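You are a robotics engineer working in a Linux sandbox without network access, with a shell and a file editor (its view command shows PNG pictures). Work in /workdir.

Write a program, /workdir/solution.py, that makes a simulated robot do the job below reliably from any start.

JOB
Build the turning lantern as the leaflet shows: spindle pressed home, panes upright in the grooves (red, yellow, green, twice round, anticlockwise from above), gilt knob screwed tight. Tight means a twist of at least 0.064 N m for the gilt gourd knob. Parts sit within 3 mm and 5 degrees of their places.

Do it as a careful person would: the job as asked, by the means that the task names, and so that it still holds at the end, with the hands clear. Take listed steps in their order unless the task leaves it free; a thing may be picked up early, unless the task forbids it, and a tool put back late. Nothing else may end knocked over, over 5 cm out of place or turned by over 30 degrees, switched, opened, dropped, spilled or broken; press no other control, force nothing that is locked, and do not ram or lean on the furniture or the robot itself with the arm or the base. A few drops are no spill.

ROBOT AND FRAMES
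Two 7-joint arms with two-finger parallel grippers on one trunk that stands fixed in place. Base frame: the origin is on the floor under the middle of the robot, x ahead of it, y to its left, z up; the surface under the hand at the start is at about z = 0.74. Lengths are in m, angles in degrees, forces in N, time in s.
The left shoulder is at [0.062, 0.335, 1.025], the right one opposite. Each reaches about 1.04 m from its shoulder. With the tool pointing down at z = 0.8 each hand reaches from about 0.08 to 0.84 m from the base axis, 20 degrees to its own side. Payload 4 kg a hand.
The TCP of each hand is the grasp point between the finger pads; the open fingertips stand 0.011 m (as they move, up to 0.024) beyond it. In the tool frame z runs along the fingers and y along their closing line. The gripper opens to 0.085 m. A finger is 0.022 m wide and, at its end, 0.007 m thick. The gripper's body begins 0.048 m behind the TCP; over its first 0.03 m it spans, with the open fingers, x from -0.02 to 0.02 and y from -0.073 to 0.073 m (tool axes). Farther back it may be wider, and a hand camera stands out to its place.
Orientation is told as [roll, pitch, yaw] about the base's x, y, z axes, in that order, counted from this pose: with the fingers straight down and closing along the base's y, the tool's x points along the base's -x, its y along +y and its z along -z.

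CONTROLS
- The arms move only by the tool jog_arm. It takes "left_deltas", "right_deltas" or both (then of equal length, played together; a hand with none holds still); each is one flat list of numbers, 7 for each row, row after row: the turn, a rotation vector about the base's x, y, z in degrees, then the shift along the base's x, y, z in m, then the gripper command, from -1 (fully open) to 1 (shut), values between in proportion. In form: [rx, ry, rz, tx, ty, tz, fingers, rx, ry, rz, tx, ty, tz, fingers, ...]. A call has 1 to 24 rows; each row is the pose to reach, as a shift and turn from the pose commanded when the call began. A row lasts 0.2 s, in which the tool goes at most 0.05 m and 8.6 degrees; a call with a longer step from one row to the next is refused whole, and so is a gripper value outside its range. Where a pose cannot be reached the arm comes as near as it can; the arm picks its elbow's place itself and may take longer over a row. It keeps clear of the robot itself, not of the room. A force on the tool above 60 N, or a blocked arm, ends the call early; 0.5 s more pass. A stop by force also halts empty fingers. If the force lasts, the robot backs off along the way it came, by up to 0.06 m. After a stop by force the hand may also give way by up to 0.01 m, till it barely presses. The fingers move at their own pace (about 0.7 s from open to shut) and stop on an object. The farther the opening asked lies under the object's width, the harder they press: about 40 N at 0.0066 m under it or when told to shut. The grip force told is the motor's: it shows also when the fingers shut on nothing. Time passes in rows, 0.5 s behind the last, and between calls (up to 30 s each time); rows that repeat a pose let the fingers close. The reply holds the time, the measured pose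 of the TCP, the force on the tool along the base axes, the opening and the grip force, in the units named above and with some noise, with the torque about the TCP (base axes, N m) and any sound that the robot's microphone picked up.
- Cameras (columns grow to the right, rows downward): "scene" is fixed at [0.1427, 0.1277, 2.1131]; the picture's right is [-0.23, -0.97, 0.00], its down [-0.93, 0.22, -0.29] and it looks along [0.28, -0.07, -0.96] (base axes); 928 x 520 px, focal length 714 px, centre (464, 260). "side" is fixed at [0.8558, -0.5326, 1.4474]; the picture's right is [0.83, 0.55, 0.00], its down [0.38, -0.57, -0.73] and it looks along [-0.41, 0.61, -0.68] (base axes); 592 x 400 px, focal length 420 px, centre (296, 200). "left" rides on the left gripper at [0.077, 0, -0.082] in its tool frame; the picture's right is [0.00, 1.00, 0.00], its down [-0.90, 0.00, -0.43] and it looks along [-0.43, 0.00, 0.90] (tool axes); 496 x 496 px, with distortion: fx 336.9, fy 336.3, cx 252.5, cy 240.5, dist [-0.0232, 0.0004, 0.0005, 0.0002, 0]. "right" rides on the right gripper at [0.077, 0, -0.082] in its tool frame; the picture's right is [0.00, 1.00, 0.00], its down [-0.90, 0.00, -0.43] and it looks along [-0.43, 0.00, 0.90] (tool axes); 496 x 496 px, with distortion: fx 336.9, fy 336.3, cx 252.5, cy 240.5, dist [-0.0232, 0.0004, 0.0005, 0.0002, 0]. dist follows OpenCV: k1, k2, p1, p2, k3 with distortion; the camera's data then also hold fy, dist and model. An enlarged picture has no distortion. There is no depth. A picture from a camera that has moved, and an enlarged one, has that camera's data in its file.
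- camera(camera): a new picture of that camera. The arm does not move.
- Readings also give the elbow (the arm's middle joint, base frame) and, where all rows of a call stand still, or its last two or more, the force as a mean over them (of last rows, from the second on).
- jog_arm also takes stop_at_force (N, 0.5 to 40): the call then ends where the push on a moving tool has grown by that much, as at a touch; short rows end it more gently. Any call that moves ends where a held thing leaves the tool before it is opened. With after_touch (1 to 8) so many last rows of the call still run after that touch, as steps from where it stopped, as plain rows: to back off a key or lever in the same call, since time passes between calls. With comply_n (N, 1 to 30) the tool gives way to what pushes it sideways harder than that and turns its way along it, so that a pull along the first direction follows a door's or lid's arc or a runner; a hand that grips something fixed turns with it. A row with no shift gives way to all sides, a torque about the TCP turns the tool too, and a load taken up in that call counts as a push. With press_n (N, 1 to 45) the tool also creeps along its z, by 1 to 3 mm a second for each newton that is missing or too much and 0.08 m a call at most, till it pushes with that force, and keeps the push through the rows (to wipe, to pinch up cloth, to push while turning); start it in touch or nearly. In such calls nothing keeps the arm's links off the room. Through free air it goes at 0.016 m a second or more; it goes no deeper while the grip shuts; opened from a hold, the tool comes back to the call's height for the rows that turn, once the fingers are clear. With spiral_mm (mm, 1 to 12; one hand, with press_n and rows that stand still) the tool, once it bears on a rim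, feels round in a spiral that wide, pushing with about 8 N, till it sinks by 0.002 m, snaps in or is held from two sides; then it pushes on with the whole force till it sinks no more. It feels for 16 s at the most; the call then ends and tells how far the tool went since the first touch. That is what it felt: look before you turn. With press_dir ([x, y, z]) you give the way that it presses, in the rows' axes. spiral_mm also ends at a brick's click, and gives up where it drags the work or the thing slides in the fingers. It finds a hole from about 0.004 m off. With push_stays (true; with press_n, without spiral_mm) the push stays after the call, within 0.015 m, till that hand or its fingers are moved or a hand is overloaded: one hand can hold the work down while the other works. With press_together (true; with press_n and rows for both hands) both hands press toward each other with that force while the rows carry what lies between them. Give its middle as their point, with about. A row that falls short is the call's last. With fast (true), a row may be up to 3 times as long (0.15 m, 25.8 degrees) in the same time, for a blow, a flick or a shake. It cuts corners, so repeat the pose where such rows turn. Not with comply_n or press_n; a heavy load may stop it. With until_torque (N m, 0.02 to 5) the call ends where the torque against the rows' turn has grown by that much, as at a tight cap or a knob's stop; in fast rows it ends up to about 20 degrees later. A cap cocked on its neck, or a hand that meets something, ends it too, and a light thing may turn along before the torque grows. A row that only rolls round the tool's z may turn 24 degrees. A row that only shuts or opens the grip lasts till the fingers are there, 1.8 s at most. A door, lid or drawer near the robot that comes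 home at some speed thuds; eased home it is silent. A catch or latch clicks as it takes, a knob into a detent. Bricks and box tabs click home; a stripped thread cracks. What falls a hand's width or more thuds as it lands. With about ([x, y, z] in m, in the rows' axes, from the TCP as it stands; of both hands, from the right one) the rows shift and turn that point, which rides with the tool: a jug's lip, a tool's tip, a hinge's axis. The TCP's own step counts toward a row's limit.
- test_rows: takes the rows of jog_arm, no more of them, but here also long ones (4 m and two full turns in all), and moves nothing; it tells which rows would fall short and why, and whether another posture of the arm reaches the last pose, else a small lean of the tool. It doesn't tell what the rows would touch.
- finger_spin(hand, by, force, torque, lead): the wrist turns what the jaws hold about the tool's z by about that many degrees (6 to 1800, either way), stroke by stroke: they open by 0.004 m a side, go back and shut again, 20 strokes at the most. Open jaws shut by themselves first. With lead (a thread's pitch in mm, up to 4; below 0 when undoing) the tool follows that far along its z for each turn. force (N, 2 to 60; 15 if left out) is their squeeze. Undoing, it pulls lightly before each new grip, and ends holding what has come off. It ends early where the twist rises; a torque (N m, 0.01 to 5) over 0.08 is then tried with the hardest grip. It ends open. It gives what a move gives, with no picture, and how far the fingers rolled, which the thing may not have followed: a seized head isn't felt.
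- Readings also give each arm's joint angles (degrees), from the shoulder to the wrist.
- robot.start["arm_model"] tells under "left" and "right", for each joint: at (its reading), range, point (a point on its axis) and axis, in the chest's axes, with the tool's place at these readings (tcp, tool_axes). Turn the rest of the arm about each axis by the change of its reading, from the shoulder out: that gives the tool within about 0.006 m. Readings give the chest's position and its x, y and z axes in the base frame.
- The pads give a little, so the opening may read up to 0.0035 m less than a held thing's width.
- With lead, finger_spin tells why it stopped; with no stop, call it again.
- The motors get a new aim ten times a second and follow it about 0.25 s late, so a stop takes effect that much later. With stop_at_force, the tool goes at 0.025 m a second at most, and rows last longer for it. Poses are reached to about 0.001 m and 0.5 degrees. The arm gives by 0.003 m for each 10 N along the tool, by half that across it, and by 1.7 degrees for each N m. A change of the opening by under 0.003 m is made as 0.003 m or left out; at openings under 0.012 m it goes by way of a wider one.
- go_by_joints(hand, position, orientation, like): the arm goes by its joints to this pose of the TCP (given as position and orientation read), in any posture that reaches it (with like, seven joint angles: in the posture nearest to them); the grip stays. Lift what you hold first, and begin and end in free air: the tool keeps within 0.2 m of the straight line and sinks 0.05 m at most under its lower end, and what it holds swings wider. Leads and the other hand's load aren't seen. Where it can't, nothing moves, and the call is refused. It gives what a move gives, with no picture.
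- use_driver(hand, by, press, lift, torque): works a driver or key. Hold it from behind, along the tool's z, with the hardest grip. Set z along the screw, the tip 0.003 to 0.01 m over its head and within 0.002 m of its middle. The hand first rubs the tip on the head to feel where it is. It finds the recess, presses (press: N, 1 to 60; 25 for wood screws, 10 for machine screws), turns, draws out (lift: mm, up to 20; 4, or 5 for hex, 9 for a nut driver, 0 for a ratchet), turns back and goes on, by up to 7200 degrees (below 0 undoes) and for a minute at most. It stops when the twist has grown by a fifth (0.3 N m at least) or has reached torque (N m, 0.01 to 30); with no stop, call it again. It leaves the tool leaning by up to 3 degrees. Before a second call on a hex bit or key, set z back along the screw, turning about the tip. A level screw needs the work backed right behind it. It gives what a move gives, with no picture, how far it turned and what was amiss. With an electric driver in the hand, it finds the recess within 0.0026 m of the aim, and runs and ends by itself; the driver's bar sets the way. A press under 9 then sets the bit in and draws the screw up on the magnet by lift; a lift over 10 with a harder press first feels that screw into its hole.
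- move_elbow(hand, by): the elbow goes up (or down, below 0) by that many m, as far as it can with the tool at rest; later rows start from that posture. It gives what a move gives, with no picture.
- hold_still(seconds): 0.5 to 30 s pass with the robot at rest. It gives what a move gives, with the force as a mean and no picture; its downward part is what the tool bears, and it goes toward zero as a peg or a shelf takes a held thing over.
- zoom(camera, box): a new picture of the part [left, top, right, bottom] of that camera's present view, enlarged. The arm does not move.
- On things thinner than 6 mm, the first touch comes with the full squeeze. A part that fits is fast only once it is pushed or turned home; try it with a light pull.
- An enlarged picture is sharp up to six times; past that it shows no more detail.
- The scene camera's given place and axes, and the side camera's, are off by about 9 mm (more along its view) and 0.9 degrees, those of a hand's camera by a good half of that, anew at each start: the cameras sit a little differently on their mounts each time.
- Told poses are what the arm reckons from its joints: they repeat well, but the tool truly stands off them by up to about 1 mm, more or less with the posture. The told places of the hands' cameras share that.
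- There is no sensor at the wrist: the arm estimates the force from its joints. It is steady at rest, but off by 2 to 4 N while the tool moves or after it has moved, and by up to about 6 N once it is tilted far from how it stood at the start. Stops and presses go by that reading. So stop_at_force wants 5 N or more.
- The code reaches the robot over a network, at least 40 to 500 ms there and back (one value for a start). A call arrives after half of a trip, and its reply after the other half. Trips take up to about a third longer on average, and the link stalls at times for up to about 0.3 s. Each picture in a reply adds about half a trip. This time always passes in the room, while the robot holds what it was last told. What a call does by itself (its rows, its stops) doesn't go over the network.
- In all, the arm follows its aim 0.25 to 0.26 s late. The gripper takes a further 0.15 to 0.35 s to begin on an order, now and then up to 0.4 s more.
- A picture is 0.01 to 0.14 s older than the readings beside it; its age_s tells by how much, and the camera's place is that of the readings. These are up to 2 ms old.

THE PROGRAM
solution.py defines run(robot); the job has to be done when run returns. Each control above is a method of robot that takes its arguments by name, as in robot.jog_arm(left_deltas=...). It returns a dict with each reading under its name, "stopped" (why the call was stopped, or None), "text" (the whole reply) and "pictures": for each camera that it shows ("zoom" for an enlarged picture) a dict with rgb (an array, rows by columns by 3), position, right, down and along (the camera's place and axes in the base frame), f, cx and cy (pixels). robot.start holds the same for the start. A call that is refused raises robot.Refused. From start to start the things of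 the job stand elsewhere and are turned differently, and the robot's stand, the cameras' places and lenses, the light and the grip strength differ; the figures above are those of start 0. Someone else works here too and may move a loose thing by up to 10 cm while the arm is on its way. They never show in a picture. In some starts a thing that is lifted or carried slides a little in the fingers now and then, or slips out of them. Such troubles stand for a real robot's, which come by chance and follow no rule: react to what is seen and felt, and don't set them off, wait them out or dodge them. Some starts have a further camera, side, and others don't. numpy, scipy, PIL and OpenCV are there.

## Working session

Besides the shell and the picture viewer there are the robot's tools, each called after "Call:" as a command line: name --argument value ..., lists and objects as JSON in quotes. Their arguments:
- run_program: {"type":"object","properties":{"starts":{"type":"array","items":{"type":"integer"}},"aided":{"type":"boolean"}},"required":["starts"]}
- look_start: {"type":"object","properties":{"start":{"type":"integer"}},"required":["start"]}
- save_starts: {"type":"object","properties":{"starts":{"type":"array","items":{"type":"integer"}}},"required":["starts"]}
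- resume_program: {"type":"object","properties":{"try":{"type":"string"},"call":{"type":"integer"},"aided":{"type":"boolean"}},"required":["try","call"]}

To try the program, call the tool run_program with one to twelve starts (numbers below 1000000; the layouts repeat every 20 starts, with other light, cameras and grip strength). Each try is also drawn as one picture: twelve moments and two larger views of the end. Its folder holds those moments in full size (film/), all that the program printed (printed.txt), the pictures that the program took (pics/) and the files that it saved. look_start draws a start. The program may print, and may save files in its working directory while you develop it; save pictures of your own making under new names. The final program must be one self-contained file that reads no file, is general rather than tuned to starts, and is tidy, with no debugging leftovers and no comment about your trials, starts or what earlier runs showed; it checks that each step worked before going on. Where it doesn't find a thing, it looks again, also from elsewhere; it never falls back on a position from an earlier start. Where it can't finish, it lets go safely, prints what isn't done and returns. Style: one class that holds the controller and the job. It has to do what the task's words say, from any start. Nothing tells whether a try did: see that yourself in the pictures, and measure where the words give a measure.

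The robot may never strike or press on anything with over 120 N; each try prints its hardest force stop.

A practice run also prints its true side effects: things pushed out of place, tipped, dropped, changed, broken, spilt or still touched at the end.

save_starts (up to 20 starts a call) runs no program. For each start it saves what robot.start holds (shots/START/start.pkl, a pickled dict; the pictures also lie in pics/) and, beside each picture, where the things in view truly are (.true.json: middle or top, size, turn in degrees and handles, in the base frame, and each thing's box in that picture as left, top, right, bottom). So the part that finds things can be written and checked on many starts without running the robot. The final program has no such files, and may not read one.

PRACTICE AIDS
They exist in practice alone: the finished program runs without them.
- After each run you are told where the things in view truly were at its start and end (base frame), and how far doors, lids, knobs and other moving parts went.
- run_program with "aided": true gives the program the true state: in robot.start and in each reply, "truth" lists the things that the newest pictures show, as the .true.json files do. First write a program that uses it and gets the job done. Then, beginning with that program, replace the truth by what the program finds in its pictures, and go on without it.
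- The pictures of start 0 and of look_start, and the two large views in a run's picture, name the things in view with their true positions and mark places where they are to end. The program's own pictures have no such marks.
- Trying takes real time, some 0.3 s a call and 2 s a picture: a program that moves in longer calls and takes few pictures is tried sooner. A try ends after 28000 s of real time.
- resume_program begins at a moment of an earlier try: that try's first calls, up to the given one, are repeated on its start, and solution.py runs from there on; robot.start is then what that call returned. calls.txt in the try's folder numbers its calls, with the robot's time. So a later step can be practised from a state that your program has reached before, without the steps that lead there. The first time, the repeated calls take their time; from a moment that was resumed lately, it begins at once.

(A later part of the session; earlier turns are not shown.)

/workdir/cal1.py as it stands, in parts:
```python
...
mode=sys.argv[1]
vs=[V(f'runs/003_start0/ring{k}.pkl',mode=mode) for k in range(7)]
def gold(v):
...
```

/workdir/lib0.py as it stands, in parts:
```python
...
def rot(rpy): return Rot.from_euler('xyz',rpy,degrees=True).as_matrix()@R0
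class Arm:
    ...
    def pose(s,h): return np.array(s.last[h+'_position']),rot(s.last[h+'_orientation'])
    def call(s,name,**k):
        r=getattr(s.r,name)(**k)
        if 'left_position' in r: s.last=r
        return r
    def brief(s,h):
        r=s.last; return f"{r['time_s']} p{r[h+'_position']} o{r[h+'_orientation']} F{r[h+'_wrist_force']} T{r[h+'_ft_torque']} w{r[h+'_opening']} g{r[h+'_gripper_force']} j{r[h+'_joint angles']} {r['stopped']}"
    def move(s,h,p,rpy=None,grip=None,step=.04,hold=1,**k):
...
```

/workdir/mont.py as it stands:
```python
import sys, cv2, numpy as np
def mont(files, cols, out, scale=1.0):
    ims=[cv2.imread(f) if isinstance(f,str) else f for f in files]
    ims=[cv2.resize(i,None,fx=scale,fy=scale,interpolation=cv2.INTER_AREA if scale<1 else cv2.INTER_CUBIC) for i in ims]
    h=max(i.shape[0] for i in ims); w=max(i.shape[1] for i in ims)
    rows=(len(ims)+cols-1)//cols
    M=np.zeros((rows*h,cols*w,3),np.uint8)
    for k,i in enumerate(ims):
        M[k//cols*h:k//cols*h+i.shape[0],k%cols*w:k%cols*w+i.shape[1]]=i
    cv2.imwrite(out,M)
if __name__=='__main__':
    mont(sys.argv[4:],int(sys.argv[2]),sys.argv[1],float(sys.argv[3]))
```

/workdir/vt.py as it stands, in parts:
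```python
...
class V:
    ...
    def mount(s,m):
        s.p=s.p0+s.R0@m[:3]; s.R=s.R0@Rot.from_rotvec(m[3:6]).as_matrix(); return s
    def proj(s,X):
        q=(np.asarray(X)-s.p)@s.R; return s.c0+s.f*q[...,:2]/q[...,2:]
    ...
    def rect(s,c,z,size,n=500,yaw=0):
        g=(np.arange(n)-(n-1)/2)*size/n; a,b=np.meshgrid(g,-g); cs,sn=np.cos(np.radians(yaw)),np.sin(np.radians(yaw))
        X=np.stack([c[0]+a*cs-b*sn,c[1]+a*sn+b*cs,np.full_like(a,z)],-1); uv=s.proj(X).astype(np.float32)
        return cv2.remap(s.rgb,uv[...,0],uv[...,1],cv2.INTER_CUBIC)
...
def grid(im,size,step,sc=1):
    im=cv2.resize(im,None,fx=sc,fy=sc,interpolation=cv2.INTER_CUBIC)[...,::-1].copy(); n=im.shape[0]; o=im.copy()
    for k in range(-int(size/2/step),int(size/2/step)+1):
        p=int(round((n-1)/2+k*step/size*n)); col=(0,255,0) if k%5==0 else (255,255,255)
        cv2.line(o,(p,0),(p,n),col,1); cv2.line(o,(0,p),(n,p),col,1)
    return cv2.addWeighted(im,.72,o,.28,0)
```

View /workdir/v/a.png

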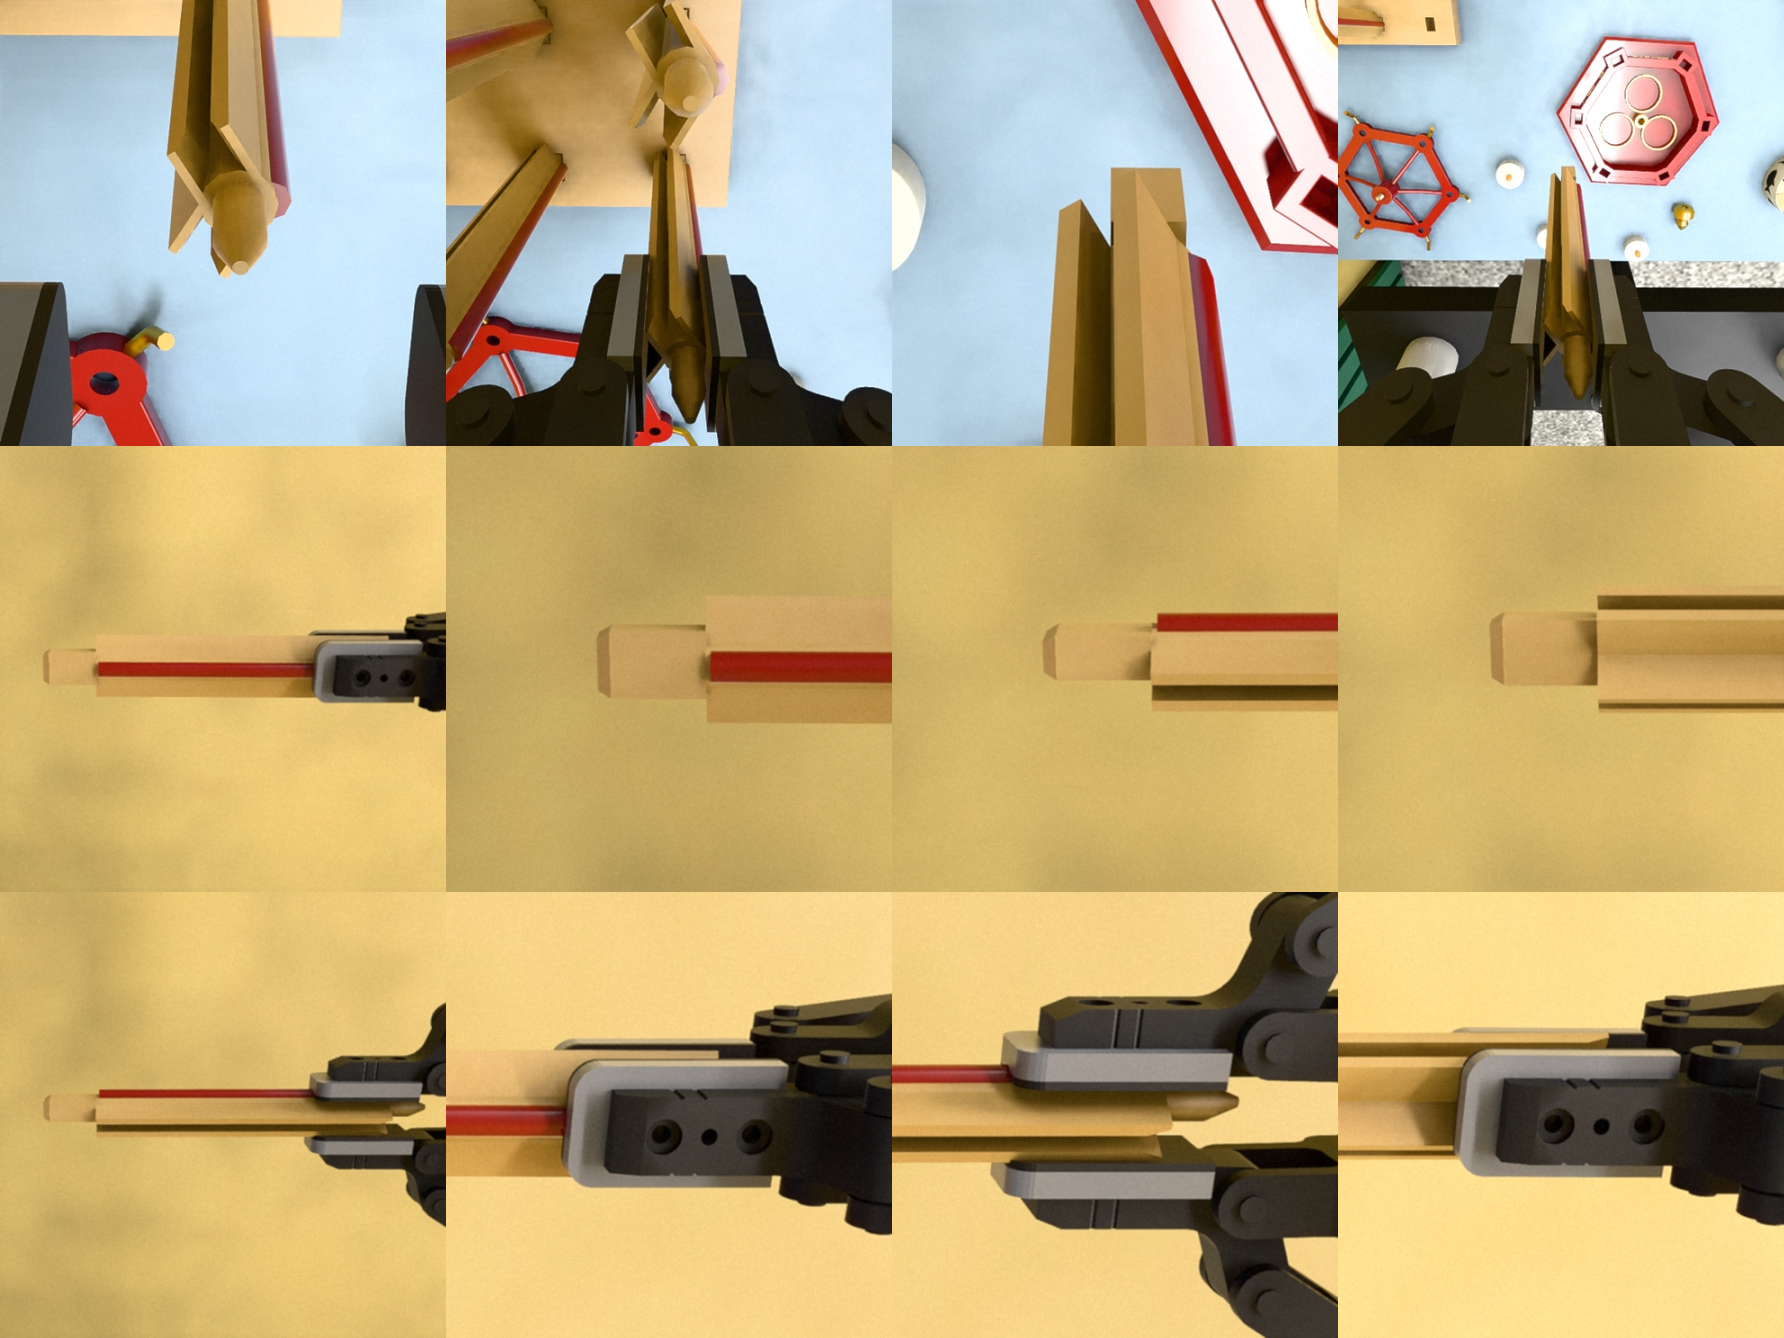

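View /workdir/v/b.png

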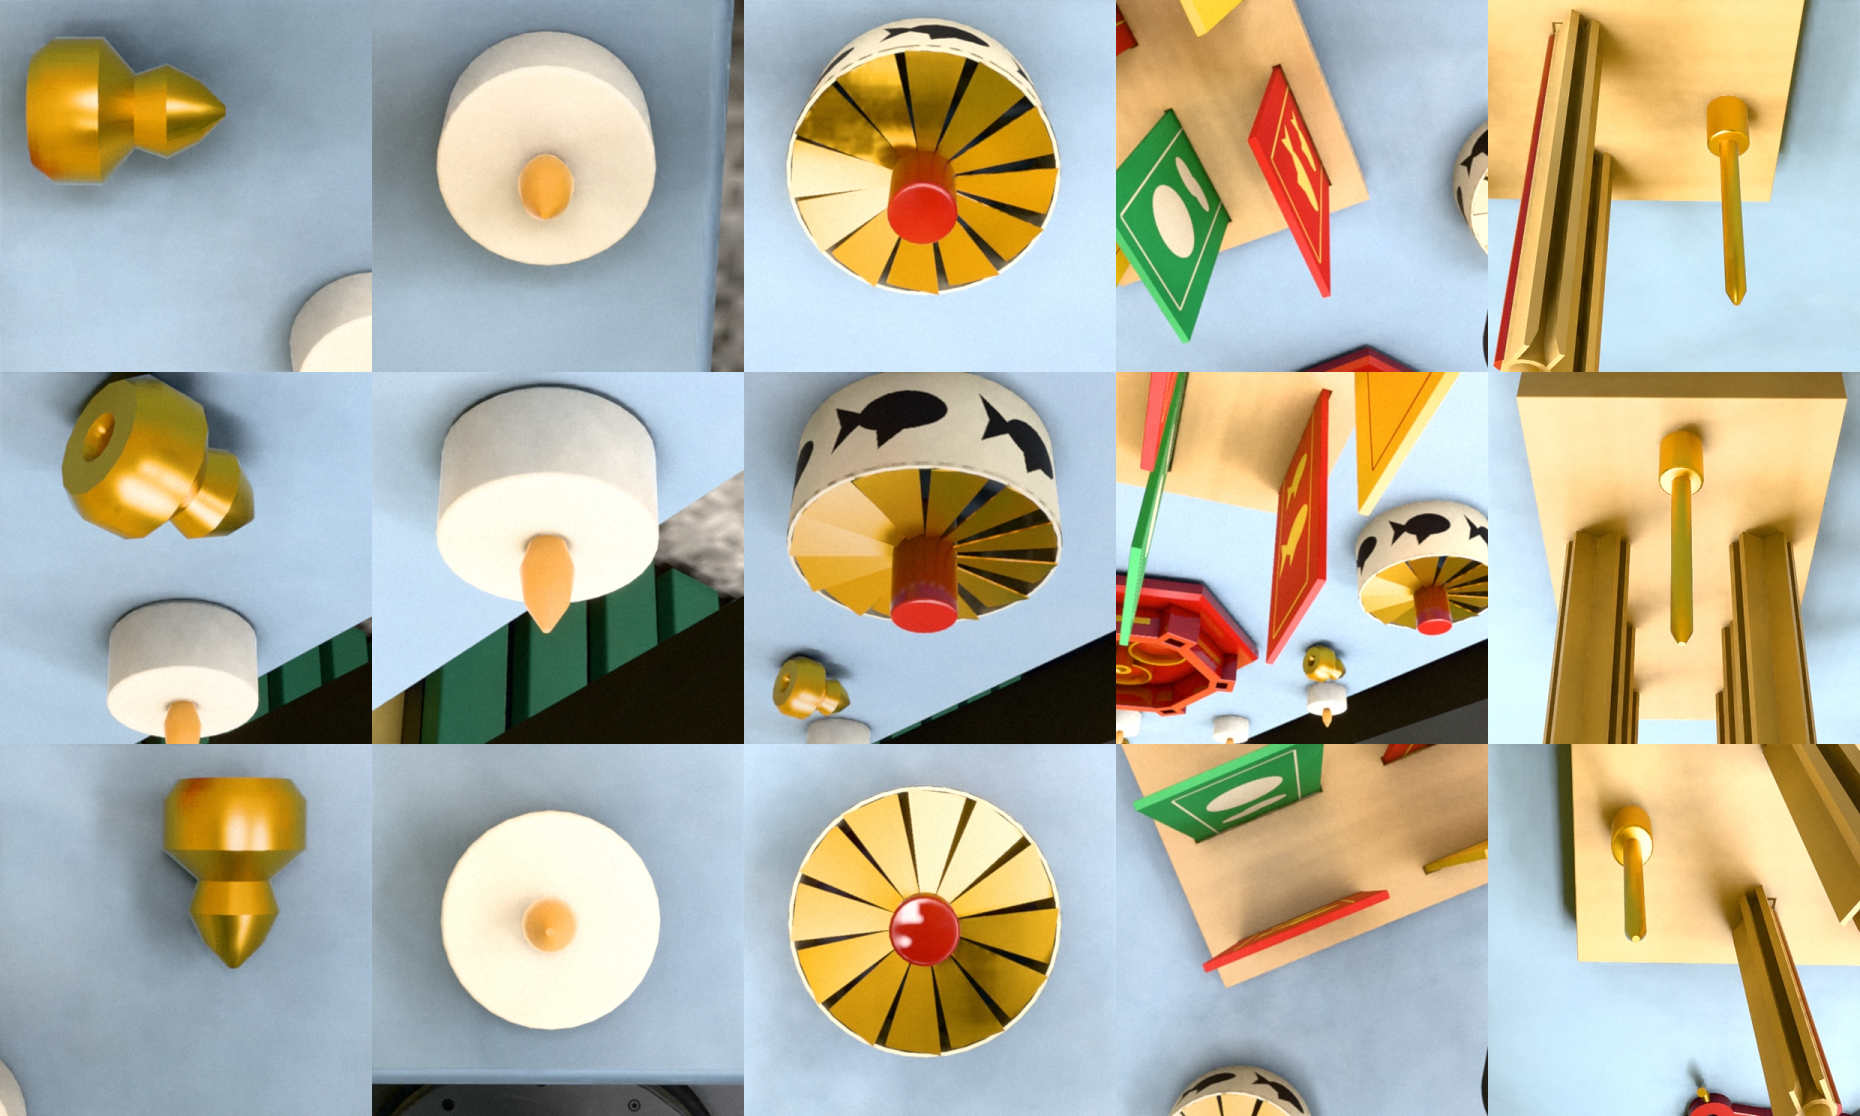

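```bash
cd /workdir; cat lib0.py > solution.py; cat >> solution.py <<'E'
def run(robot):
    a=Arm(robot); t=time.time()
    a.move('left',[0.5,0.08,.93],[0,0,90])
    def j(d,n=1,rv=(0,0,0),ramp=1,**k):
        rows=[]
        for i in range(1,ramp+1): rows+=[x*i/ramp for x in rv]+[x*i/ramp for x in d]+[-1]
        rows+=rows[-7:]*(n-1)
        a.call('jog_arm',left_deltas=rows,**k); r=a.last
        print(np.array(d)*1000,rv,n,ramp,k,r['time_s'],(np.array(r['left_position'])*1000-[500,80,930]).round(1),r['left_orientation'],r['left_joint angles'])
    for i in range(3): j([0,0,0])
    j([0,0,0],10)
    a.call('hold_still',seconds=2); print(a.brief('left'))
    for i in range(6): j([.0002,0,0])
    for i in range(6): j([-.0002,0,0],3)
    for i in range(4): j([0,.00005,0])
    for i in range(4): j([0,0,-.002],1)
    for i in range(4): j([0,0,.002],6)
    for i in range(4): j([0,0,-.005],1,ramp=10)
    for i in range(4): j([0,0,.005],1,ramp=1,stop_at_force=10)
    for i in range(4): j([0,0,0],1,rv=(.1,0,0))
    for i in range(4): j([0,0,0],1,rv=(0,0,.1))
    print(time.time()-t)
E
```

```text
(no output)
```

Call:
run_program --starts '[0]'

```text
start 0: the program ran to its end; ended at 61 s after 46 calls; force stops 0; side effects: none; picture: runs/005_start0/film.png
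truly, at the start (base frame, m): lantern base middle [0.482, 0.007, 0.758], turned -93.0 degrees; battery tea light middle [0.292, -0.008, 0.757], turned -157.0 degrees; battery tea light middle [0.408, 0.17, 0.757], turned 96.0 degrees; battery tea light middle [0.311, 0.118, 0.757], turned 123.0 degrees; paper carp wheel middle [0.397, -0.214, 0.768], turned 144.0 degrees; grooved lantern post middle [0.584, 0.356, 0.818], turned -90.0 degrees; grooved lantern post middle [0.583, 0.301, 0.818], turned -90.0 degrees; grooved lantern post middle [0.583, 0.246, 0.818], turned -90.0 degrees; grooved lantern post middle [0.644, 0.356, 0.818], turned -90.0 degrees; grooved lantern post middle [0.643, 0.301, 0.818], turned -90.0 degrees; grooved lantern post middle [0.643, 0.246, 0.818], turned -90.0 degrees; red lantern pane middle [0.52, -0.246, 0.798], turned -68.0 degrees; yellow lantern pane middle [0.556, -0.335, 0.798], turned -68.0 degrees; green lantern pane middle [0.571, -0.225, 0.798], turned -68.0 degrees; red lantern pane middle [0.607, -0.314, 0.798], turned -68.0 degrees; yellow lantern pane middle [0.622, -0.205, 0.798], turned -68.0 degrees
truly, at the end (base frame, m): lantern base middle [0.482, 0.007, 0.758], turned -93.0 degrees; battery tea light middle [0.292, -0.008, 0.757], turned -157.0 degrees; battery tea light middle [0.408, 0.17, 0.757], turned 96.0 degrees; battery tea light middle [0.311, 0.118, 0.757], turned 123.0 degrees; paper carp wheel middle [0.397, -0.214, 0.768], turned 144.0 degrees; grooved lantern post middle [0.584, 0.356, 0.818], turned -90.0 degrees; grooved lantern post middle [0.583, 0.301, 0.818], turned -90.0 degrees; grooved lantern post middle [0.583, 0.246, 0.818], turned -90.0 degrees; grooved lantern post middle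 [0.644, 0.356, 0.818], turned -90.0 degrees; grooved lantern post middle [0.643, 0.301, 0.818], turned -90.0 degrees; grooved lantern post middle [0.643, 0.246, 0.818], turned -90.0 degrees; red lantern pane middle [0.52, -0.246, 0.798], turned -68.0 degrees; yellow lantern pane middle [0.556, -0.335, 0.798], turned -68.0 degrees; green lantern pane middle [0.571, -0.225, 0.798], turned -68.0 degrees; red lantern pane middle [0.607, -0.314, 0.798], turned -68.0 degrees; yellow lantern pane middle [0.622, -0.205, 0.798], turned -68.0 degrees
, -0.1, 89.9] [29.3, 32.7, -0.3, 84.8, 0.3, 62.5, 60.4]
[ 0.  0. -2.] (0, 0, 0) 1 1 {} 32.1 [ 0.   0.3 -8.1] [0.0, -0.1, 89.9] [29.3, 32.8, -0.3, 85.0, 0.3, 62.1, 60.4]
[0. 0. 2.] (0, 0, 0) 6 1 {} 34.0 [-0.2  0.4 -6. ] [-0.1, -0.1, 89.9] [29.3, 32.7, -0.3, 84.9, 0.3, 62.4, 60.4]
[0. 0. 2.] (0, 0, 0) 6 1 {} 35.9 [-0.1  0.4 -4.5] [-0.1, -0.1, 89.9] [30.2, 32.5, 1.1, 84.8, -0.5, 62.7, 61.1]
[0. 0. 2.] (0, 0, 0) 6 1 {} 37.8 [-0.1  0.3 -2.2] [-0.1, -0.1, 89.9] [30.2, 32.4, 1.1, 84.6, -0.5, 63.0, 61.1]
[0. 0. 2.] (0, 0, 0) 6 1 {} 39.7 [-0.2  0.4 -0.3] [0.0, -0.1, 89.9] [30.1, 32.3, 1.1, 84.4, -0.5, 63.3, 61.1]
[ 0.  0. -5.] (0, 0, 0) 1 10 {} 42.4 [ 0.   0.5 -4.7] [0.0, -0.1, 89.9] [30.1, 32.6, 1.0, 84.8, -0.5, 62.6, 61.0]
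[ 0.  0. -5.] (0, 0, 0) 1 10 {} 45.1 [ -0.3   0.6 -10. ] [0.0, -0.1, 89.9] [30.1, 32.9, 1.0, 85.4, -0.5, 61.8, 61.0]
[ 0.  0. -5.] (0, 0, 0) 1 10 {} 47.8 [ -0.3   0.6 -15.5] [0.0, -0.1, 89.9] [30.1, 33.2, 0.9, 85.8, -0.5, 61.0, 61.0]
[ 0.  0. -5.] (0, 0, 0) 1 10 {} 50.5 [ -0.6   0.8 -20.1] [0.0, -0.1, 89.9] [30.0, 33.5, 0.9, 86.2, -0.4, 60.3, 61.0]
[0. 0. 5.] (0, 0, 0) 1 1 {'stop_at_force': 10} 51.4 [ -0.3   0.6 -14.8] [-0.1, -0.1, 89.9] [30.0, 33.2, 0.9, 85.8, -0.4, 61.0, 61.0]
[0. 0. 5.] (0, 0, 0) 1 1 {'stop_at_force': 10} 52.3 [ -0.2   0.4 -10.3] [-0.1, -0.1, 89.9] [30.0, 32.9, 0.8, 85.3, -0.4, 61.7, 61.0]
[0. 0. 5.] (0, 0, 0) 1 1 {'stop_at_force': 10} 53.2 [-0.3  0.6 -4.9] [-0.1, -0.1, 89.9] [30.0, 32.6, 0.8, 84.9, -0.4, 62.5, 60.9]
[0. 0. 5.] (0, 0, 0) 1 1 {'stop_at_force': 10} 54.1 [-0.3  0.8  0. ] [0.0, -0.1, 89.9] [29.9, 32.2, 0.8, 84.4, -0.3, 63.4, 60.9]
[0 0 0] (0.1, 0, 0) 1 1 {} 55.0 [-0.1  0.7 -0.1] [-0.1, -0.1, 89.9] [29.9, 32.2, 0.8, 84.4, -0.3, 63.4, 60.9]
[0 0 0] (0.1, 0, 0) 1 1 {} 55.9 [-0.1  0.7 -0.1] [-0.1, -0.1, 89.9] [29.9, 32.2, 0.8, 84.4, -0.3, 63.4, 60.9]
[0 0 0] (0.1, 0, 0) 1 1 {} 56.8 [-0.1  0.7 -0.1] [-0.1, -0.1, 89.9] [29.9, 32.2, 0.8, 84.4, -0.3, 63.4, 60.9]
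[0 0 0] (0.1, 0, 0) 1 1 {} 57.7 [-0.1  0.7 -0.1] [-0.1, -0.1, 89.9] [29.9, 32.2, 0.8, 84.4, -0.3, 63.4, 60.9]
[0 0 0] (0, 0, 0.1) 1 1 {} 58.6 [-0.1  0.7 -0.1] [-0.1, -0.1, 89.9] [29.9, 32.2, 0.8, 84.4, -0.3, 63.4, 60.9]
[0 0 0] (0, 0, 0.1) 1 1 {} 59.5 [-0.1  0.7 -0.1] [-0.1, -0.1, 89.9] [29.9, 32.2, 0.8, 84.4, -0.3, 63.4, 60.9]
[0 0 0] (0, 0, 0.1) 1 1 {} 60.4 [-0.1  0.7 -0.1] [-0.1, -0.1, 90.4] [30.0, 32.2, 0.9, 84.4, -0.4, 63.4, 60.5]
[0 0 0] (0, 0, 0.1) 1 1 {} 61.3 [-0.1  0.7 -0.1] [-0.1, -0.1, 90.4] [30.0, 32.2, 0.9, 84.4, -0.4, 63.4, 60.5]
44.15741324424744
```

```bash
cd /workdir; cat runs/005_start0/printed.txt
```

```text
left 3.5 p[0.5003, 0.0802, 0.9297] o[0.0, -0.1, 90.0] F[-0.1, -0.6, -0.6] T[0.16, -0.14, 0.01] w0.0851 g0.0 j[29.4, 32.4, -0.2, 84.3, 0.2, 63.4, 60.4] None
[0 0 0] (0, 0, 0) 1 1 {} 4.3 [0.4 0.2 0.1] [-0.1, -0.1, 89.9] [29.3, 32.3, -0.2, 84.3, 0.3, 63.4, 60.4]
[0 0 0] (0, 0, 0) 1 1 {} 5.3 [0.3 0.3 0. ] [-0.1, -0.1, 89.9] [29.3, 32.4, -0.2, 84.3, 0.3, 63.4, 60.4]
[0 0 0] (0, 0, 0) 1 1 {} 6.2 [0.4 0.2 0. ] [-0.1, -0.1, 89.9] [29.3, 32.4, -0.2, 84.3, 0.3, 63.4, 60.4]
[0 0 0] (0, 0, 0) 10 1 {} 8.9 [0.3 0.2 0. ] [-0.1, -0.1, 89.9] [29.3, 32.4, -0.2, 84.3, 0.3, 63.4, 60.4]
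11.6 p[0.5004, 0.0802, 0.9301] o[-0.1, -0.1, 89.9] F[0.0, -0.5, -0.5] T[0.15, -0.13, 0.02] w0.0851 g0.2 j[29.3, 32.4, -0.2, 84.3, 0.3, 63.4, 60.4] None
[0.2 0.  0. ] (0, 0, 0) 1 1 {} 12.5 [0.4 0.3 0. ] [-0.1, -0.1, 89.9] [29.3, 32.4, -0.2, 84.3, 0.3, 63.4, 60.4]
[0.2 0.  0. ] (0, 0, 0) 1 1 {} 13.4 [0.4 0.2 0. ] [-0.1, -0.1, 89.9] [29.3, 32.4, -0.2, 84.3, 0.3, 63.4, 60.4]
[0.2 0.  0. ] (0, 0, 0) 1 1 {} 14.3 [0.3 0.2 0. ] [-0.1, -0.1, 89.9] [29.3, 32.4, -0.2, 84.3, 0.3, 63.4, 60.4]
[0.2 0.  0. ] (0, 0, 0) 1 1 {} 15.2 [0.4 0.2 0.1] [-0.1, -0.1, 89.9] [29.3, 32.4, -0.2, 84.3, 0.3, 63.4, 60.4]
[0.2 0.  0. ] (0, 0, 0) 1 1 {} 16.1 [ 1.3  0.  -0.2] [0.0, -0.1, 89.9] [29.3, 32.5, -0.2, 84.1, 0.3, 63.5, 60.5]
[0.2 0.  0. ] (0, 0, 0) 1 1 {} 17.0 [ 1.3  0.  -0.2] [-0.1, -0.1, 89.9] [29.3, 32.5, -0.2, 84.1, 0.3, 63.5, 60.5]
[-0.2  0.   0. ] (0, 0, 0) 3 1 {} 18.3 [ 1.3  0.  -0.2] [-0.1, -0.1, 89.9] [29.3, 32.5, -0.2, 84.1, 0.3, 63.5, 60.5]
[-0.2  0.   0. ] (0, 0, 0) 3 1 {} 19.6 [ 1.3  0.  -0.2] [-0.1, -0.1, 89.9] [29.3, 32.5, -0.2, 84.1, 0.3, 63.5, 60.5]
[-0.2  0.   0. ] (0, 0, 0) 3 1 {} 20.9 [ 0.2  0.3 -0.1] [-0.1, -0.1, 89.9] [29.3, 32.3, -0.2, 84.3, 0.3, 63.4, 60.4]
[-0.2  0.   0. ] (0, 0, 0) 3 1 {} 22.2 [ 0.2  0.3 -0.2] [-0.1, -0.1, 89.9] [29.3, 32.4, -0.2, 84.3, 0.3, 63.4, 60.4]
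[-0.2  0.   0. ] (0, 0, 0) 3 1 {} 23.5 [ 0.2  0.3 -0.2] [-0.1, -0.1, 89.9] [29.3, 32.4, -0.2, 84.3, 0.3, 63.4, 60.4]
[-0.2  0.   0. ] (0, 0, 0) 3 1 {} 24.8 [ 0.2  0.3 -0.2] [-0.1, -0.1, 89.9] [29.3, 32.4, -0.2, 84.3, 0.3, 63.4, 60.4]
[0.   0.05 0.  ] (0, 0, 0) 1 1 {} 25.7 [ 0.2  0.3 -0.2] [-0.1, -0.1, 89.9] [29.3, 32.4, -0.2, 84.3, 0.3, 63.4, 60.4]
[0.   0.05 0.  ] (0, 0, 0) 1 1 {} 26.6 [ 0.2  0.3 -0.2] [-0.1, -0.1, 89.9] [29.3, 32.4, -0.2, 84.3, 0.3, 63.4, 60.4]
[0.   0.05 0.  ] (0, 0, 0) 1 1 {} 27.5 [ 0.2  0.3 -0.2] [-0.1, -0.1, 89.9] [29.3, 32.4, -0.2, 84.3, 0.3, 63.4, 60.4]
[0.   0.05 0.  ] (0, 0, 0) 1 1 {} 28.4 [ 0.2  0.2 -0.2] [-0.1, -0.1, 89.9] [29.3, 32.4, -0.2, 84.3, 0.3, 63.4, 60.4]
[ 0.  0. -2.] (0, 0, 0) 1 1 {} 29.4 [ 0.2  0.  -2.5] [0.0, -0.1, 89.9] [29.3, 32.5, -0.3, 84.5, 0.3, 63.0, 60.4]
[ 0.  0. -2.] (0, 0, 0) 1 1 {} 30.2 [ 0.1  0.2 -4.5] [0.0, -0.1, 89.9] [29.3, 32.6, -0.3, 84.7, 0.3, 62.7, 60.4]
[ 0.  0. -2.] (0, 0, 0) 1 1 {} 31.1 [ 0.2  0.3 -6. ] [-0.1, -0.1, 89.9] [29.3, 32.7, -0.3, 84.8, 0.3, 62.5, 60.4]
[ 0.  0. -2.] (0, 0, 0) 1 1 {} 32.1 [ 0.   0.3 -8.1] [0.0, -0.1, 89.9] [29.3, 32.8, -0.3, 85.0, 0.3, 62.1, 60.4]
[0. 0. 2.] (0, 0, 0) 6 1 {} 34.0 [-0.2  0.4 -6. ] [-0.1, -0.1, 89.9] [29.3, 32.7, -0.3, 84.9, 0.3, 62.4, 60.4]
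[0. 0. 2.] (0, 0, 0) 6 1 {} 35.9 [-0.1  0.4 -4.5] [-0.1, -0.1, 89.9] [30.2, 32.5, 1.1, 84.8, -0.5, 62.7, 61.1]
[0. 0. 2.] (0, 0, 0) 6 1 {} 37.8 [-0.1  0.3 -2.2] [-0.1, -0.1, 89.9] [30.2, 32.4, 1.1, 84.6, -0.5, 63.0, 61.1]
[0. 0. 2.] (0, 0, 0) 6 1 {} 39.7 [-0.2  0.4 -0.3] [0.0, -0.1, 89.9] [30.1, 32.3, 1.1, 84.4, -0.5, 63.3, 61.1]
[ 0.  0. -5.] (0, 0, 0) 1 10 {} 42.4 [ 0.   0.5 -4.7] [0.0, -0.1, 89.9] [30.1, 32.6, 1.0, 84.8, -0.5, 62.6, 61.0]
[ 0.  0. -5.] (0, 0, 0) 1 10 {} 45.1 [ -0.3   0.6 -10. ] [0.0, -0.1, 89.9] [30.1, 32.9, 1.0, 85.4, -0.5, 61.8, 61.0]
[ 0.  0. -5.] (0, 0, 0) 1 10 {} 47.8 [ -0.3   0.6 -15.5] [0.0, -0.1, 89.9] [30.1, 33.2, 0.9, 85.8, -0.5, 61.0, 61.0]
[ 0.  0. -5.] (0, 0, 0) 1 10 {} 50.5 [ -0.6   0.8 -20.1] [0.0, -0.1, 89.9] [30.0, 33.5, 0.9, 86.2, -0.4, 60.3, 61.0]
[0. 0. 5.] (0, 0, 0) 1 1 {'stop_at_force': 10} 51.4 [ -0.3   0.6 -14.8] [-0.1, -0.1, 89.9] [30.0, 33.2, 0.9, 85.8, -0.4, 61.0, 61.0]
[0. 0. 5.] (0, 0, 0) 1 1 {'stop_at_force': 10} 52.3 [ -0.2   0.4 -10.3] [-0.1, -0.1, 89.9] [30.0, 32.9, 0.8, 85.3, -0.4, 61.7, 61.0]
[0. 0. 5.] (0, 0, 0) 1 1 {'stop_at_force': 10} 53.2 [-0.3  0.6 -4.9] [-0.1, -0.1, 89.9] [30.0, 32.6, 0.8, 84.9, -0.4, 62.5, 60.9]
[0. 0. 5.] (0, 0, 0) 1 1 {'stop_at_force': 10} 54.1 [-0.3  0.8  0. ] [0.0, -0.1, 89.9] [29.9, 32.2, 0.8, 84.4, -0.3, 63.4, 60.9]
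[0 0 0] (0.1, 0, 0) 1 1 {} 55.0 [-0.1  0.7 -0.1] [-0.1, -0.1, 89.9] [29.9, 32.2, 0.8, 84.4, -0.3, 63.4, 60.9]
[0 0 0] (0.1, 0, 0) 1 1 {} 55.9 [-0.1  0.7 -0.1] [-0.1, -0.1, 89.9] [29.9, 32.2, 0.8, 84.4, -0.3, 63.4, 60.9]
[0 0 0] (0.1, 0, 0) 1 1 {} 56.8 [-0.1  0.7 -0.1] [-0.1, -0.1, 89.9] [29.9, 32.2, 0.8, 84.4, -0.3, 63.4, 60.9]
[0 0 0] (0.1, 0, 0) 1 1 {} 57.7 [-0.1  0.7 -0.1] [-0.1, -0.1, 89.9] [29.9, 32.2, 0.8, 84.4, -0.3, 63.4, 60.9]
[0 0 0] (0, 0, 0.1) 1 1 {} 58.6 [-0.1  0.7 -0.1] [-0.1, -0.1, 89.9] [29.9, 32.2, 0.8, 84.4, -0.3, 63.4, 60.9]
[0 0 0] (0, 0, 0.1) 1 1 {} 59.5 [-0.1  0.7 -0.1] [-0.1, -0.1, 89.9] [29.9, 32.2, 0.8, 84.4, -0.3, 63.4, 60.9]
[0 0 0] (0, 0, 0.1) 1 1 {} 60.4 [-0.1  0.7 -0.1] [-0.1, -0.1, 90.4] [30.0, 32.2, 0.9, 84.4, -0.4, 63.4, 60.5]
[0 0 0] (0, 0, 0.1) 1 1 {} 61.3 [-0.1  0.7 -0.1] [-0.1, -0.1, 90.4] [30.0, 32.2, 0.9, 84.4, -0.4, 63.4, 60.5]
44.15741324424744
```

```bash
cd /workdir; cat lib0.py > solution.py; cat >> solution.py <<'E'
def run(robot):
    a=Arm(robot); t=time.time(); rng=np.random.default_rng(0)
    P,R=a.pose('left'); st={'p':P,'R':R,'y':0}
    def go(p,yaw,n=None,hold=1,tag='',**k):
        p=np.array(p); y0=st['y']; p0=st['p']
        n=n or max(1,int(np.ceil(max(np.linalg.norm(p-p0)/.04,abs(yaw-y0)/8))))
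        rows=[]
        for i in range(1,n+1): rows+=list(Rot.from_matrix(rot([0,0,y0+(yaw-y0)*i/n])@st['R'].T).as_rotvec(degrees=True))+list((p-p0)*i/n)+[-1]
        rows+=rows[-7:]*hold
        a.call('jog_arm',left_deltas=[float(x) for x in rows],**k); st.update(p=p,R=rot([0,0,yaw]),y=yaw)
        q,Q=a.pose('left')
        print(f'{tag:6}',((q-p)*1000).round(1),Rot.from_matrix(Q@st['R'].T).as_rotvec(degrees=True).round(1)+0,a.last['left_joint angles'][:3],a.last['left_wrist_force'])
    y=0
    for i in range(6):
        y=[90,200,120,30,150,260][i]; p=np.array([.5,0.02,.96])+rng.uniform(-.07,.07,3)*[1,1,.2]
        go(p,y,tag='far')
        go(p-[0,0,.02],y,n=1,tag='20')
        go(p-[0,0,.024],y,n=1,tag='4')
        go(p-[0,0,.028],y,n=1,tag='4')
        go(p-[0,0,.0305],y,n=1,tag='2.5')
        go(p-[0,0,.04],y,n=1,tag='saf',stop_at_force=10)
E
```

```text
(no output)
```

Call:
run_program --starts '[0]'

```text
start 0: the program ran to its end; ended at 55 s after 36 calls; force stops 0; side effects: none; picture: runs/006_start0/film.png
truly, at the start (base frame, m): lantern base middle [0.482, 0.007, 0.758], turned -93.0 degrees; battery tea light middle [0.292, -0.008, 0.757], turned -157.0 degrees; battery tea light middle [0.408, 0.17, 0.757], turned 96.0 degrees; battery tea light middle [0.311, 0.118, 0.757], turned 123.0 degrees; paper carp wheel middle [0.397, -0.214, 0.768], turned 144.0 degrees; grooved lantern post middle [0.584, 0.356, 0.818], turned -90.0 degrees; grooved lantern post middle [0.583, 0.301, 0.818], turned -90.0 degrees; grooved lantern post middle [0.583, 0.246, 0.818], turned -90.0 degrees; grooved lantern post middle [0.644, 0.356, 0.818], turned -90.0 degrees; grooved lantern post middle [0.643, 0.301, 0.818], turned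 -90.0 degrees; grooved lantern post middle [0.643, 0.246, 0.818], turned -90.0 degrees; red lantern pane middle [0.52, -0.246, 0.798], turned -68.0 degrees; yellow lantern pane middle [0.556, -0.335, 0.798], turned -68.0 degrees; green lantern pane middle [0.571, -0.225, 0.798], turned -68.0 degrees; red lantern pane middle [0.607, -0.314, 0.798], turned -68.0 degrees; yellow lantern pane middle [0.622, -0.205, 0.798], turned -68.0 degrees
truly, at the end (base frame, m): lantern base middle [0.482, 0.007, 0.758], turned -93.0 degrees; battery tea light middle [0.292, -0.008, 0.757], turned -157.0 degrees; battery tea light middle [0.408, 0.17, 0.757], turned 96.0 degrees; battery tea light middle [0.311, 0.118, 0.757], turned 123.0 degrees; paper carp wheel middle [0.397, -0.214, 0.768], turned 144.0 degrees; grooved lantern post middle [0.584, 0.356, 0.818], turned -90.0 degrees; grooved lantern post middle [0.583, 0.301, 0.818], turned -90.0 degrees; grooved lantern post middle [0.583, 0.246, 0.818], turned -90.0 degrees; grooved lantern post middle [0.644, 0.356, 0.818], turned -90.0 degrees; grooved lantern post middle [0.643, 0.301, 0.818], turned -90.0 degrees; grooved lantern post middle [0.643, 0.246, 0.818], turned -90.0 degrees; red lantern pane middle [0.52, -0.246, 0.798], turned -68.0 degrees; yellow lantern pane middle [0.556, -0.335, 0.798], turned -68.0 degrees; green lantern pane middle [0.571, -0.225, 0.798], turned -68.0 degrees; red lantern pane middle [0.607, -0.314, 0.798], turned -68.0 degrees; yellow lantern pane middle [0.622, -0.205, 0.798], turned -68.0 degrees
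.1, 41.5, 1.0] [1.2, -0.7, 0.8]
4      [-0.2  0.5 -0. ] [ 0.2  0.2 -0.2] [37.1, 41.6, 1.0] [1.7, 0.1, -0.2]
2.5    [ 0.   0.1 -0.2] [ 0.2  0.2 -0.2] [37.0, 41.8, 1.0] [0.8, -0.3, -0.3]
saf    [0.1 0.4 0.1] [ 0.2  0.2 -0.2] [37.0, 42.3, 0.9] [0.5, -0.2, 0.0]
far    [-0.4  0.1 -0.1] [-0.1  0.  -0.1] [54.7, 25.0, 28.5] [1.2, -0.3, -0.8]
20     [-0.5  0.  -0.3] [ 0.   0.  -0.2] [54.3, 26.3, 27.9] [2.2, 0.0, 0.4]
4      [-0.2 -0.3 -0.5] [ 0.   0.  -0.2] [54.2, 26.6, 27.7] [1.5, 0.0, -0.7]
4      [-0.  -0.1 -0.5] [ 0.   0.  -0.2] [54.1, 26.9, 27.6] [1.1, 0.0, -0.3]
2.5    [-0.2 -0.4 -0.1] [ 0.   0.  -0.2] [54.1, 27.0, 27.6] [1.7, 0.2, 0.1]
saf    [-0.   0.3 -0.7] [ 0.   0.  -0.1] [53.8, 27.7, 27.3] [1.7, -0.2, 0.6]
far    [-0.2  0.1 -0.5] [0. 0. 0.] [35.8, 34.0, 8.0] [0.0, 1.1, -1.3]
20     [-0.2 -0.2 -0. ] [0.  0.  0.1] [35.8, 35.0, 7.8] [1.5, 0.4, 0.0]
4      [-0.2 -0.3 -0.4] [0.  0.  0.1] [35.8, 35.2, 7.7] [0.9, -0.3, 0.9]
4      [ 0.1 -0.4 -0.1] [0.  0.  0.1] [35.7, 35.5, 7.7] [0.4, 0.1, 0.9]
2.5    [-0.1 -0.  -0. ] [0.  0.  0.1] [35.7, 35.6, 7.7] [0.3, -0.3, 1.4]
saf    [-0.1  0.5 -0. ] [0.  0.  0.1] [35.6, 36.1, 7.5] [0.0, 0.5, 0.6]
far    [-0.2 -0.   0.1] [0.  0.2 0.1] [20.6, 40.6, -14.3] [-0.5, 0.2, -0.6]
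20     [-0.2  0.1 -0.5] [0.1 0.3 0.2] [20.5, 41.6, -14.3] [1.3, 0.0, 0.0]
4      [-0.   0.1 -0.4] [0.1 0.3 0.2] [20.5, 41.8, -14.2] [0.8, 0.2, 0.0]
4      [-0.   0.1 -0.5] [0.1 0.3 0.2] [20.5, 42.0, -14.2] [1.2, 0.1, 0.0]
2.5    [-0.1  0.2  0.2] [0.  0.2 0.2] [21.2, 41.9, -12.7] [0.8, 0.4, 0.0]
saf    [-0.3  0.2 -0.3] [0.1 0.3 0.2] [21.2, 42.5, -12.7] [1.6, 0.3, -0.5]
far    [ 0.3  0.1 -0.5] [-0.2  0.  -0.1] [43.2, 46.6, 15.1] [0.8, 1.8, -1.0]
20     [-0.1  0.5  0.1] [-0.2  0.  -0.2] [43.3, 47.0, 14.8] [0.3, -0.5, -0.5]
4      [-0.2  0.3 -0.2] [-0.2  0.  -0.2] [43.3, 47.1, 14.8] [1.2, 0.4, -0.4]
4      [0.1 0.2 0.2] [-0.2  0.  -0.2] [43.3, 47.3, 14.7] [1.5, -0.2, -0.2]
2.5    [-0.3  0.6  0.1] [-0.2  0.  -0.2] [43.3, 47.4, 14.7] [0.9, -0.3, 0.3]
saf    [-0.   0.6  0.2] [-0.2  0.  -0.2] [43.3, 47.7, 14.6] [1.3, 0.4, 0.7]
far    [-0.9 -0.3  0.1] [0.2 0.1 0.1] [61.0, 30.4, 43.4] [1.2, 0.6, -1.1]
20     [ 0.   0.1 -0.8] [0.2 0.2 0. ] [60.4, 31.7, 42.6] [1.2, -0.1, 1.3]
4      [ 0.1 -0.2 -0.2] [0.2 0.1 0. ] [61.0, 32.3, 43.7] [0.9, -0.2, 0.4]
4      [-0.3 -0.1 -0.2] [ 0.2  0.1 -0.1] [61.0, 32.5, 43.5] [1.4, 0.8, 0.6]
2.5    [0.  0.3 0.2] [0.2 0.1 0. ] [60.8, 32.7, 43.4] [0.9, 0.7, 0.2]
saf    [-0.3  0.2 -0.2] [0.2 0.1 0. ] [60.6, 33.3, 43.0] [0.7, 0.5, -0.9]
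```

```bash
cd /workdir; sed -e "s#V(f'runs/003_start0/ring{k}.pkl',mode=mode) for k in range(7)#V(f'runs/004_start0/ring{k}.pkl','right',mode=mode) for k in range(8)#; s#m0_#m0r_#" cal1.py > cal2.py; for m in cam tcp; do python3 cal2.py $m; done
python3 - <<'E'
from vt import *
from mont import mont
m=np.load('m0r_cam.npy')[10:]
R='runs/004_start0/'
def side(v,c,ax,size,n=600):
    # plane through c, vertical, horizontal axis ax
    g=(np.arange(n)-(n-1)/2)*size/n; a,b=np.meshgrid(g,-g); X=np.array(c)+a[...,None]*np.array(ax)+b[...,None]*np.array([0,0,1.]); uv=v.proj(X).astype(np.float32)
    return cv2.remap(v.rgb,uv[...,0],uv[...,1],cv2.INTER_CUBIC)
ims=[]
for nm,z,sz in (('pfoot0',1.005,.03),('pfoot1',1.005,.03),('ptop1',1.115,.06)):
    v=V(R+nm+'.pkl','right').mount(m); tp=v.r['left_position']; print(tp)
    ims.append(grid(side(v,[tp[0],tp[1],tp[2]-1.12+z],[1,0,0],sz),sz,.001 if sz<.05 else .002))
m=np.load('m0_cam.npy')[10:]
for k,z in ((0,.879),(1,.879),(2,.879)):
    v=V(f'runs/003_start0/post{k}.pkl').mount(m); ims.append(grid(v.rect([.5837,.2441],z,.03,600,-90),.03,.001))
mont(ims,3,'v/a.png')
E
```

```text
cam x,y [0.4816 0.0062] yaw -2.9405045148805864 D ri ro z bi bo bz [ 29.9866  19.2843  21.6083 760.8196   4.252    7.9845 769.8285] mount [2.9875 1.9243 0.2565] [-0.1228 -0.0563 -0.1848] med [np.float64(0.19), np.float64(0.58), np.float64(0.83), np.float64(0.36), np.float64(0.37), np.float64(0.53), np.float64(0.37), np.float64(1.01)]
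   [ 0.0865  0.0673 -0.1578] 0.009 0.14
   [ 0.0676  0.2783 -0.7242] -0.015 0.13
   [ 0.1031  0.3722 -0.0927] -0.07 0.1
   [-0.047  -0.1285 -0.1122] 0.03 0.14
   [0.2731 0.2428 0.676 ] 0.004 0.16
   [ 0.07   -0.1042  0.2701] 0.015 0.15
   [-0.0092  0.1787  0.2487] -0.006 0.15
   [ 0.2458  0.1233 -0.3138] -0.038 0.11
tcp x,y [0.4821 0.0066] yaw -2.916940983701347 D ri ro z bi bo bz [ 30.0219  19.3058  21.6368 760.9829   4.2929   7.9525 770.0161] mount [2.9263 1.4478 0.4163] [-0.1605 -0.1129 -0.1469] med [np.float64(0.2), np.float64(0.32), np.float64(0.34), np.float64(1.28), np.float64(0.27), np.float64(0.3), np.float64(0.23), np.float64(0.76)]
   [ 0.0098 -0.0627  0.0316] 0.021 0.14
   [-0.0089  0.1178  0.0328] 0.058 0.12
   [-0.085   0.1928 -0.0934] -0.032 0.12
   [ 0.177  -0.4134  0.145 ] 0.001 0.11
   [0.1699 0.0966 0.1084] -0.012 0.14
   [-0.1005  0.0152 -0.1122] 0.043 0.16
   [ 0.052   0.0519 -0.0356] -0.064 0.15
   [-0.2096 -0.2033 -0.1308] 0.013 0.11
[0.5001, 0.0997, 1.1199]
[0.5006, 0.0998, 1.1202]
[0.5006, 0.0998, 1.1202]
```

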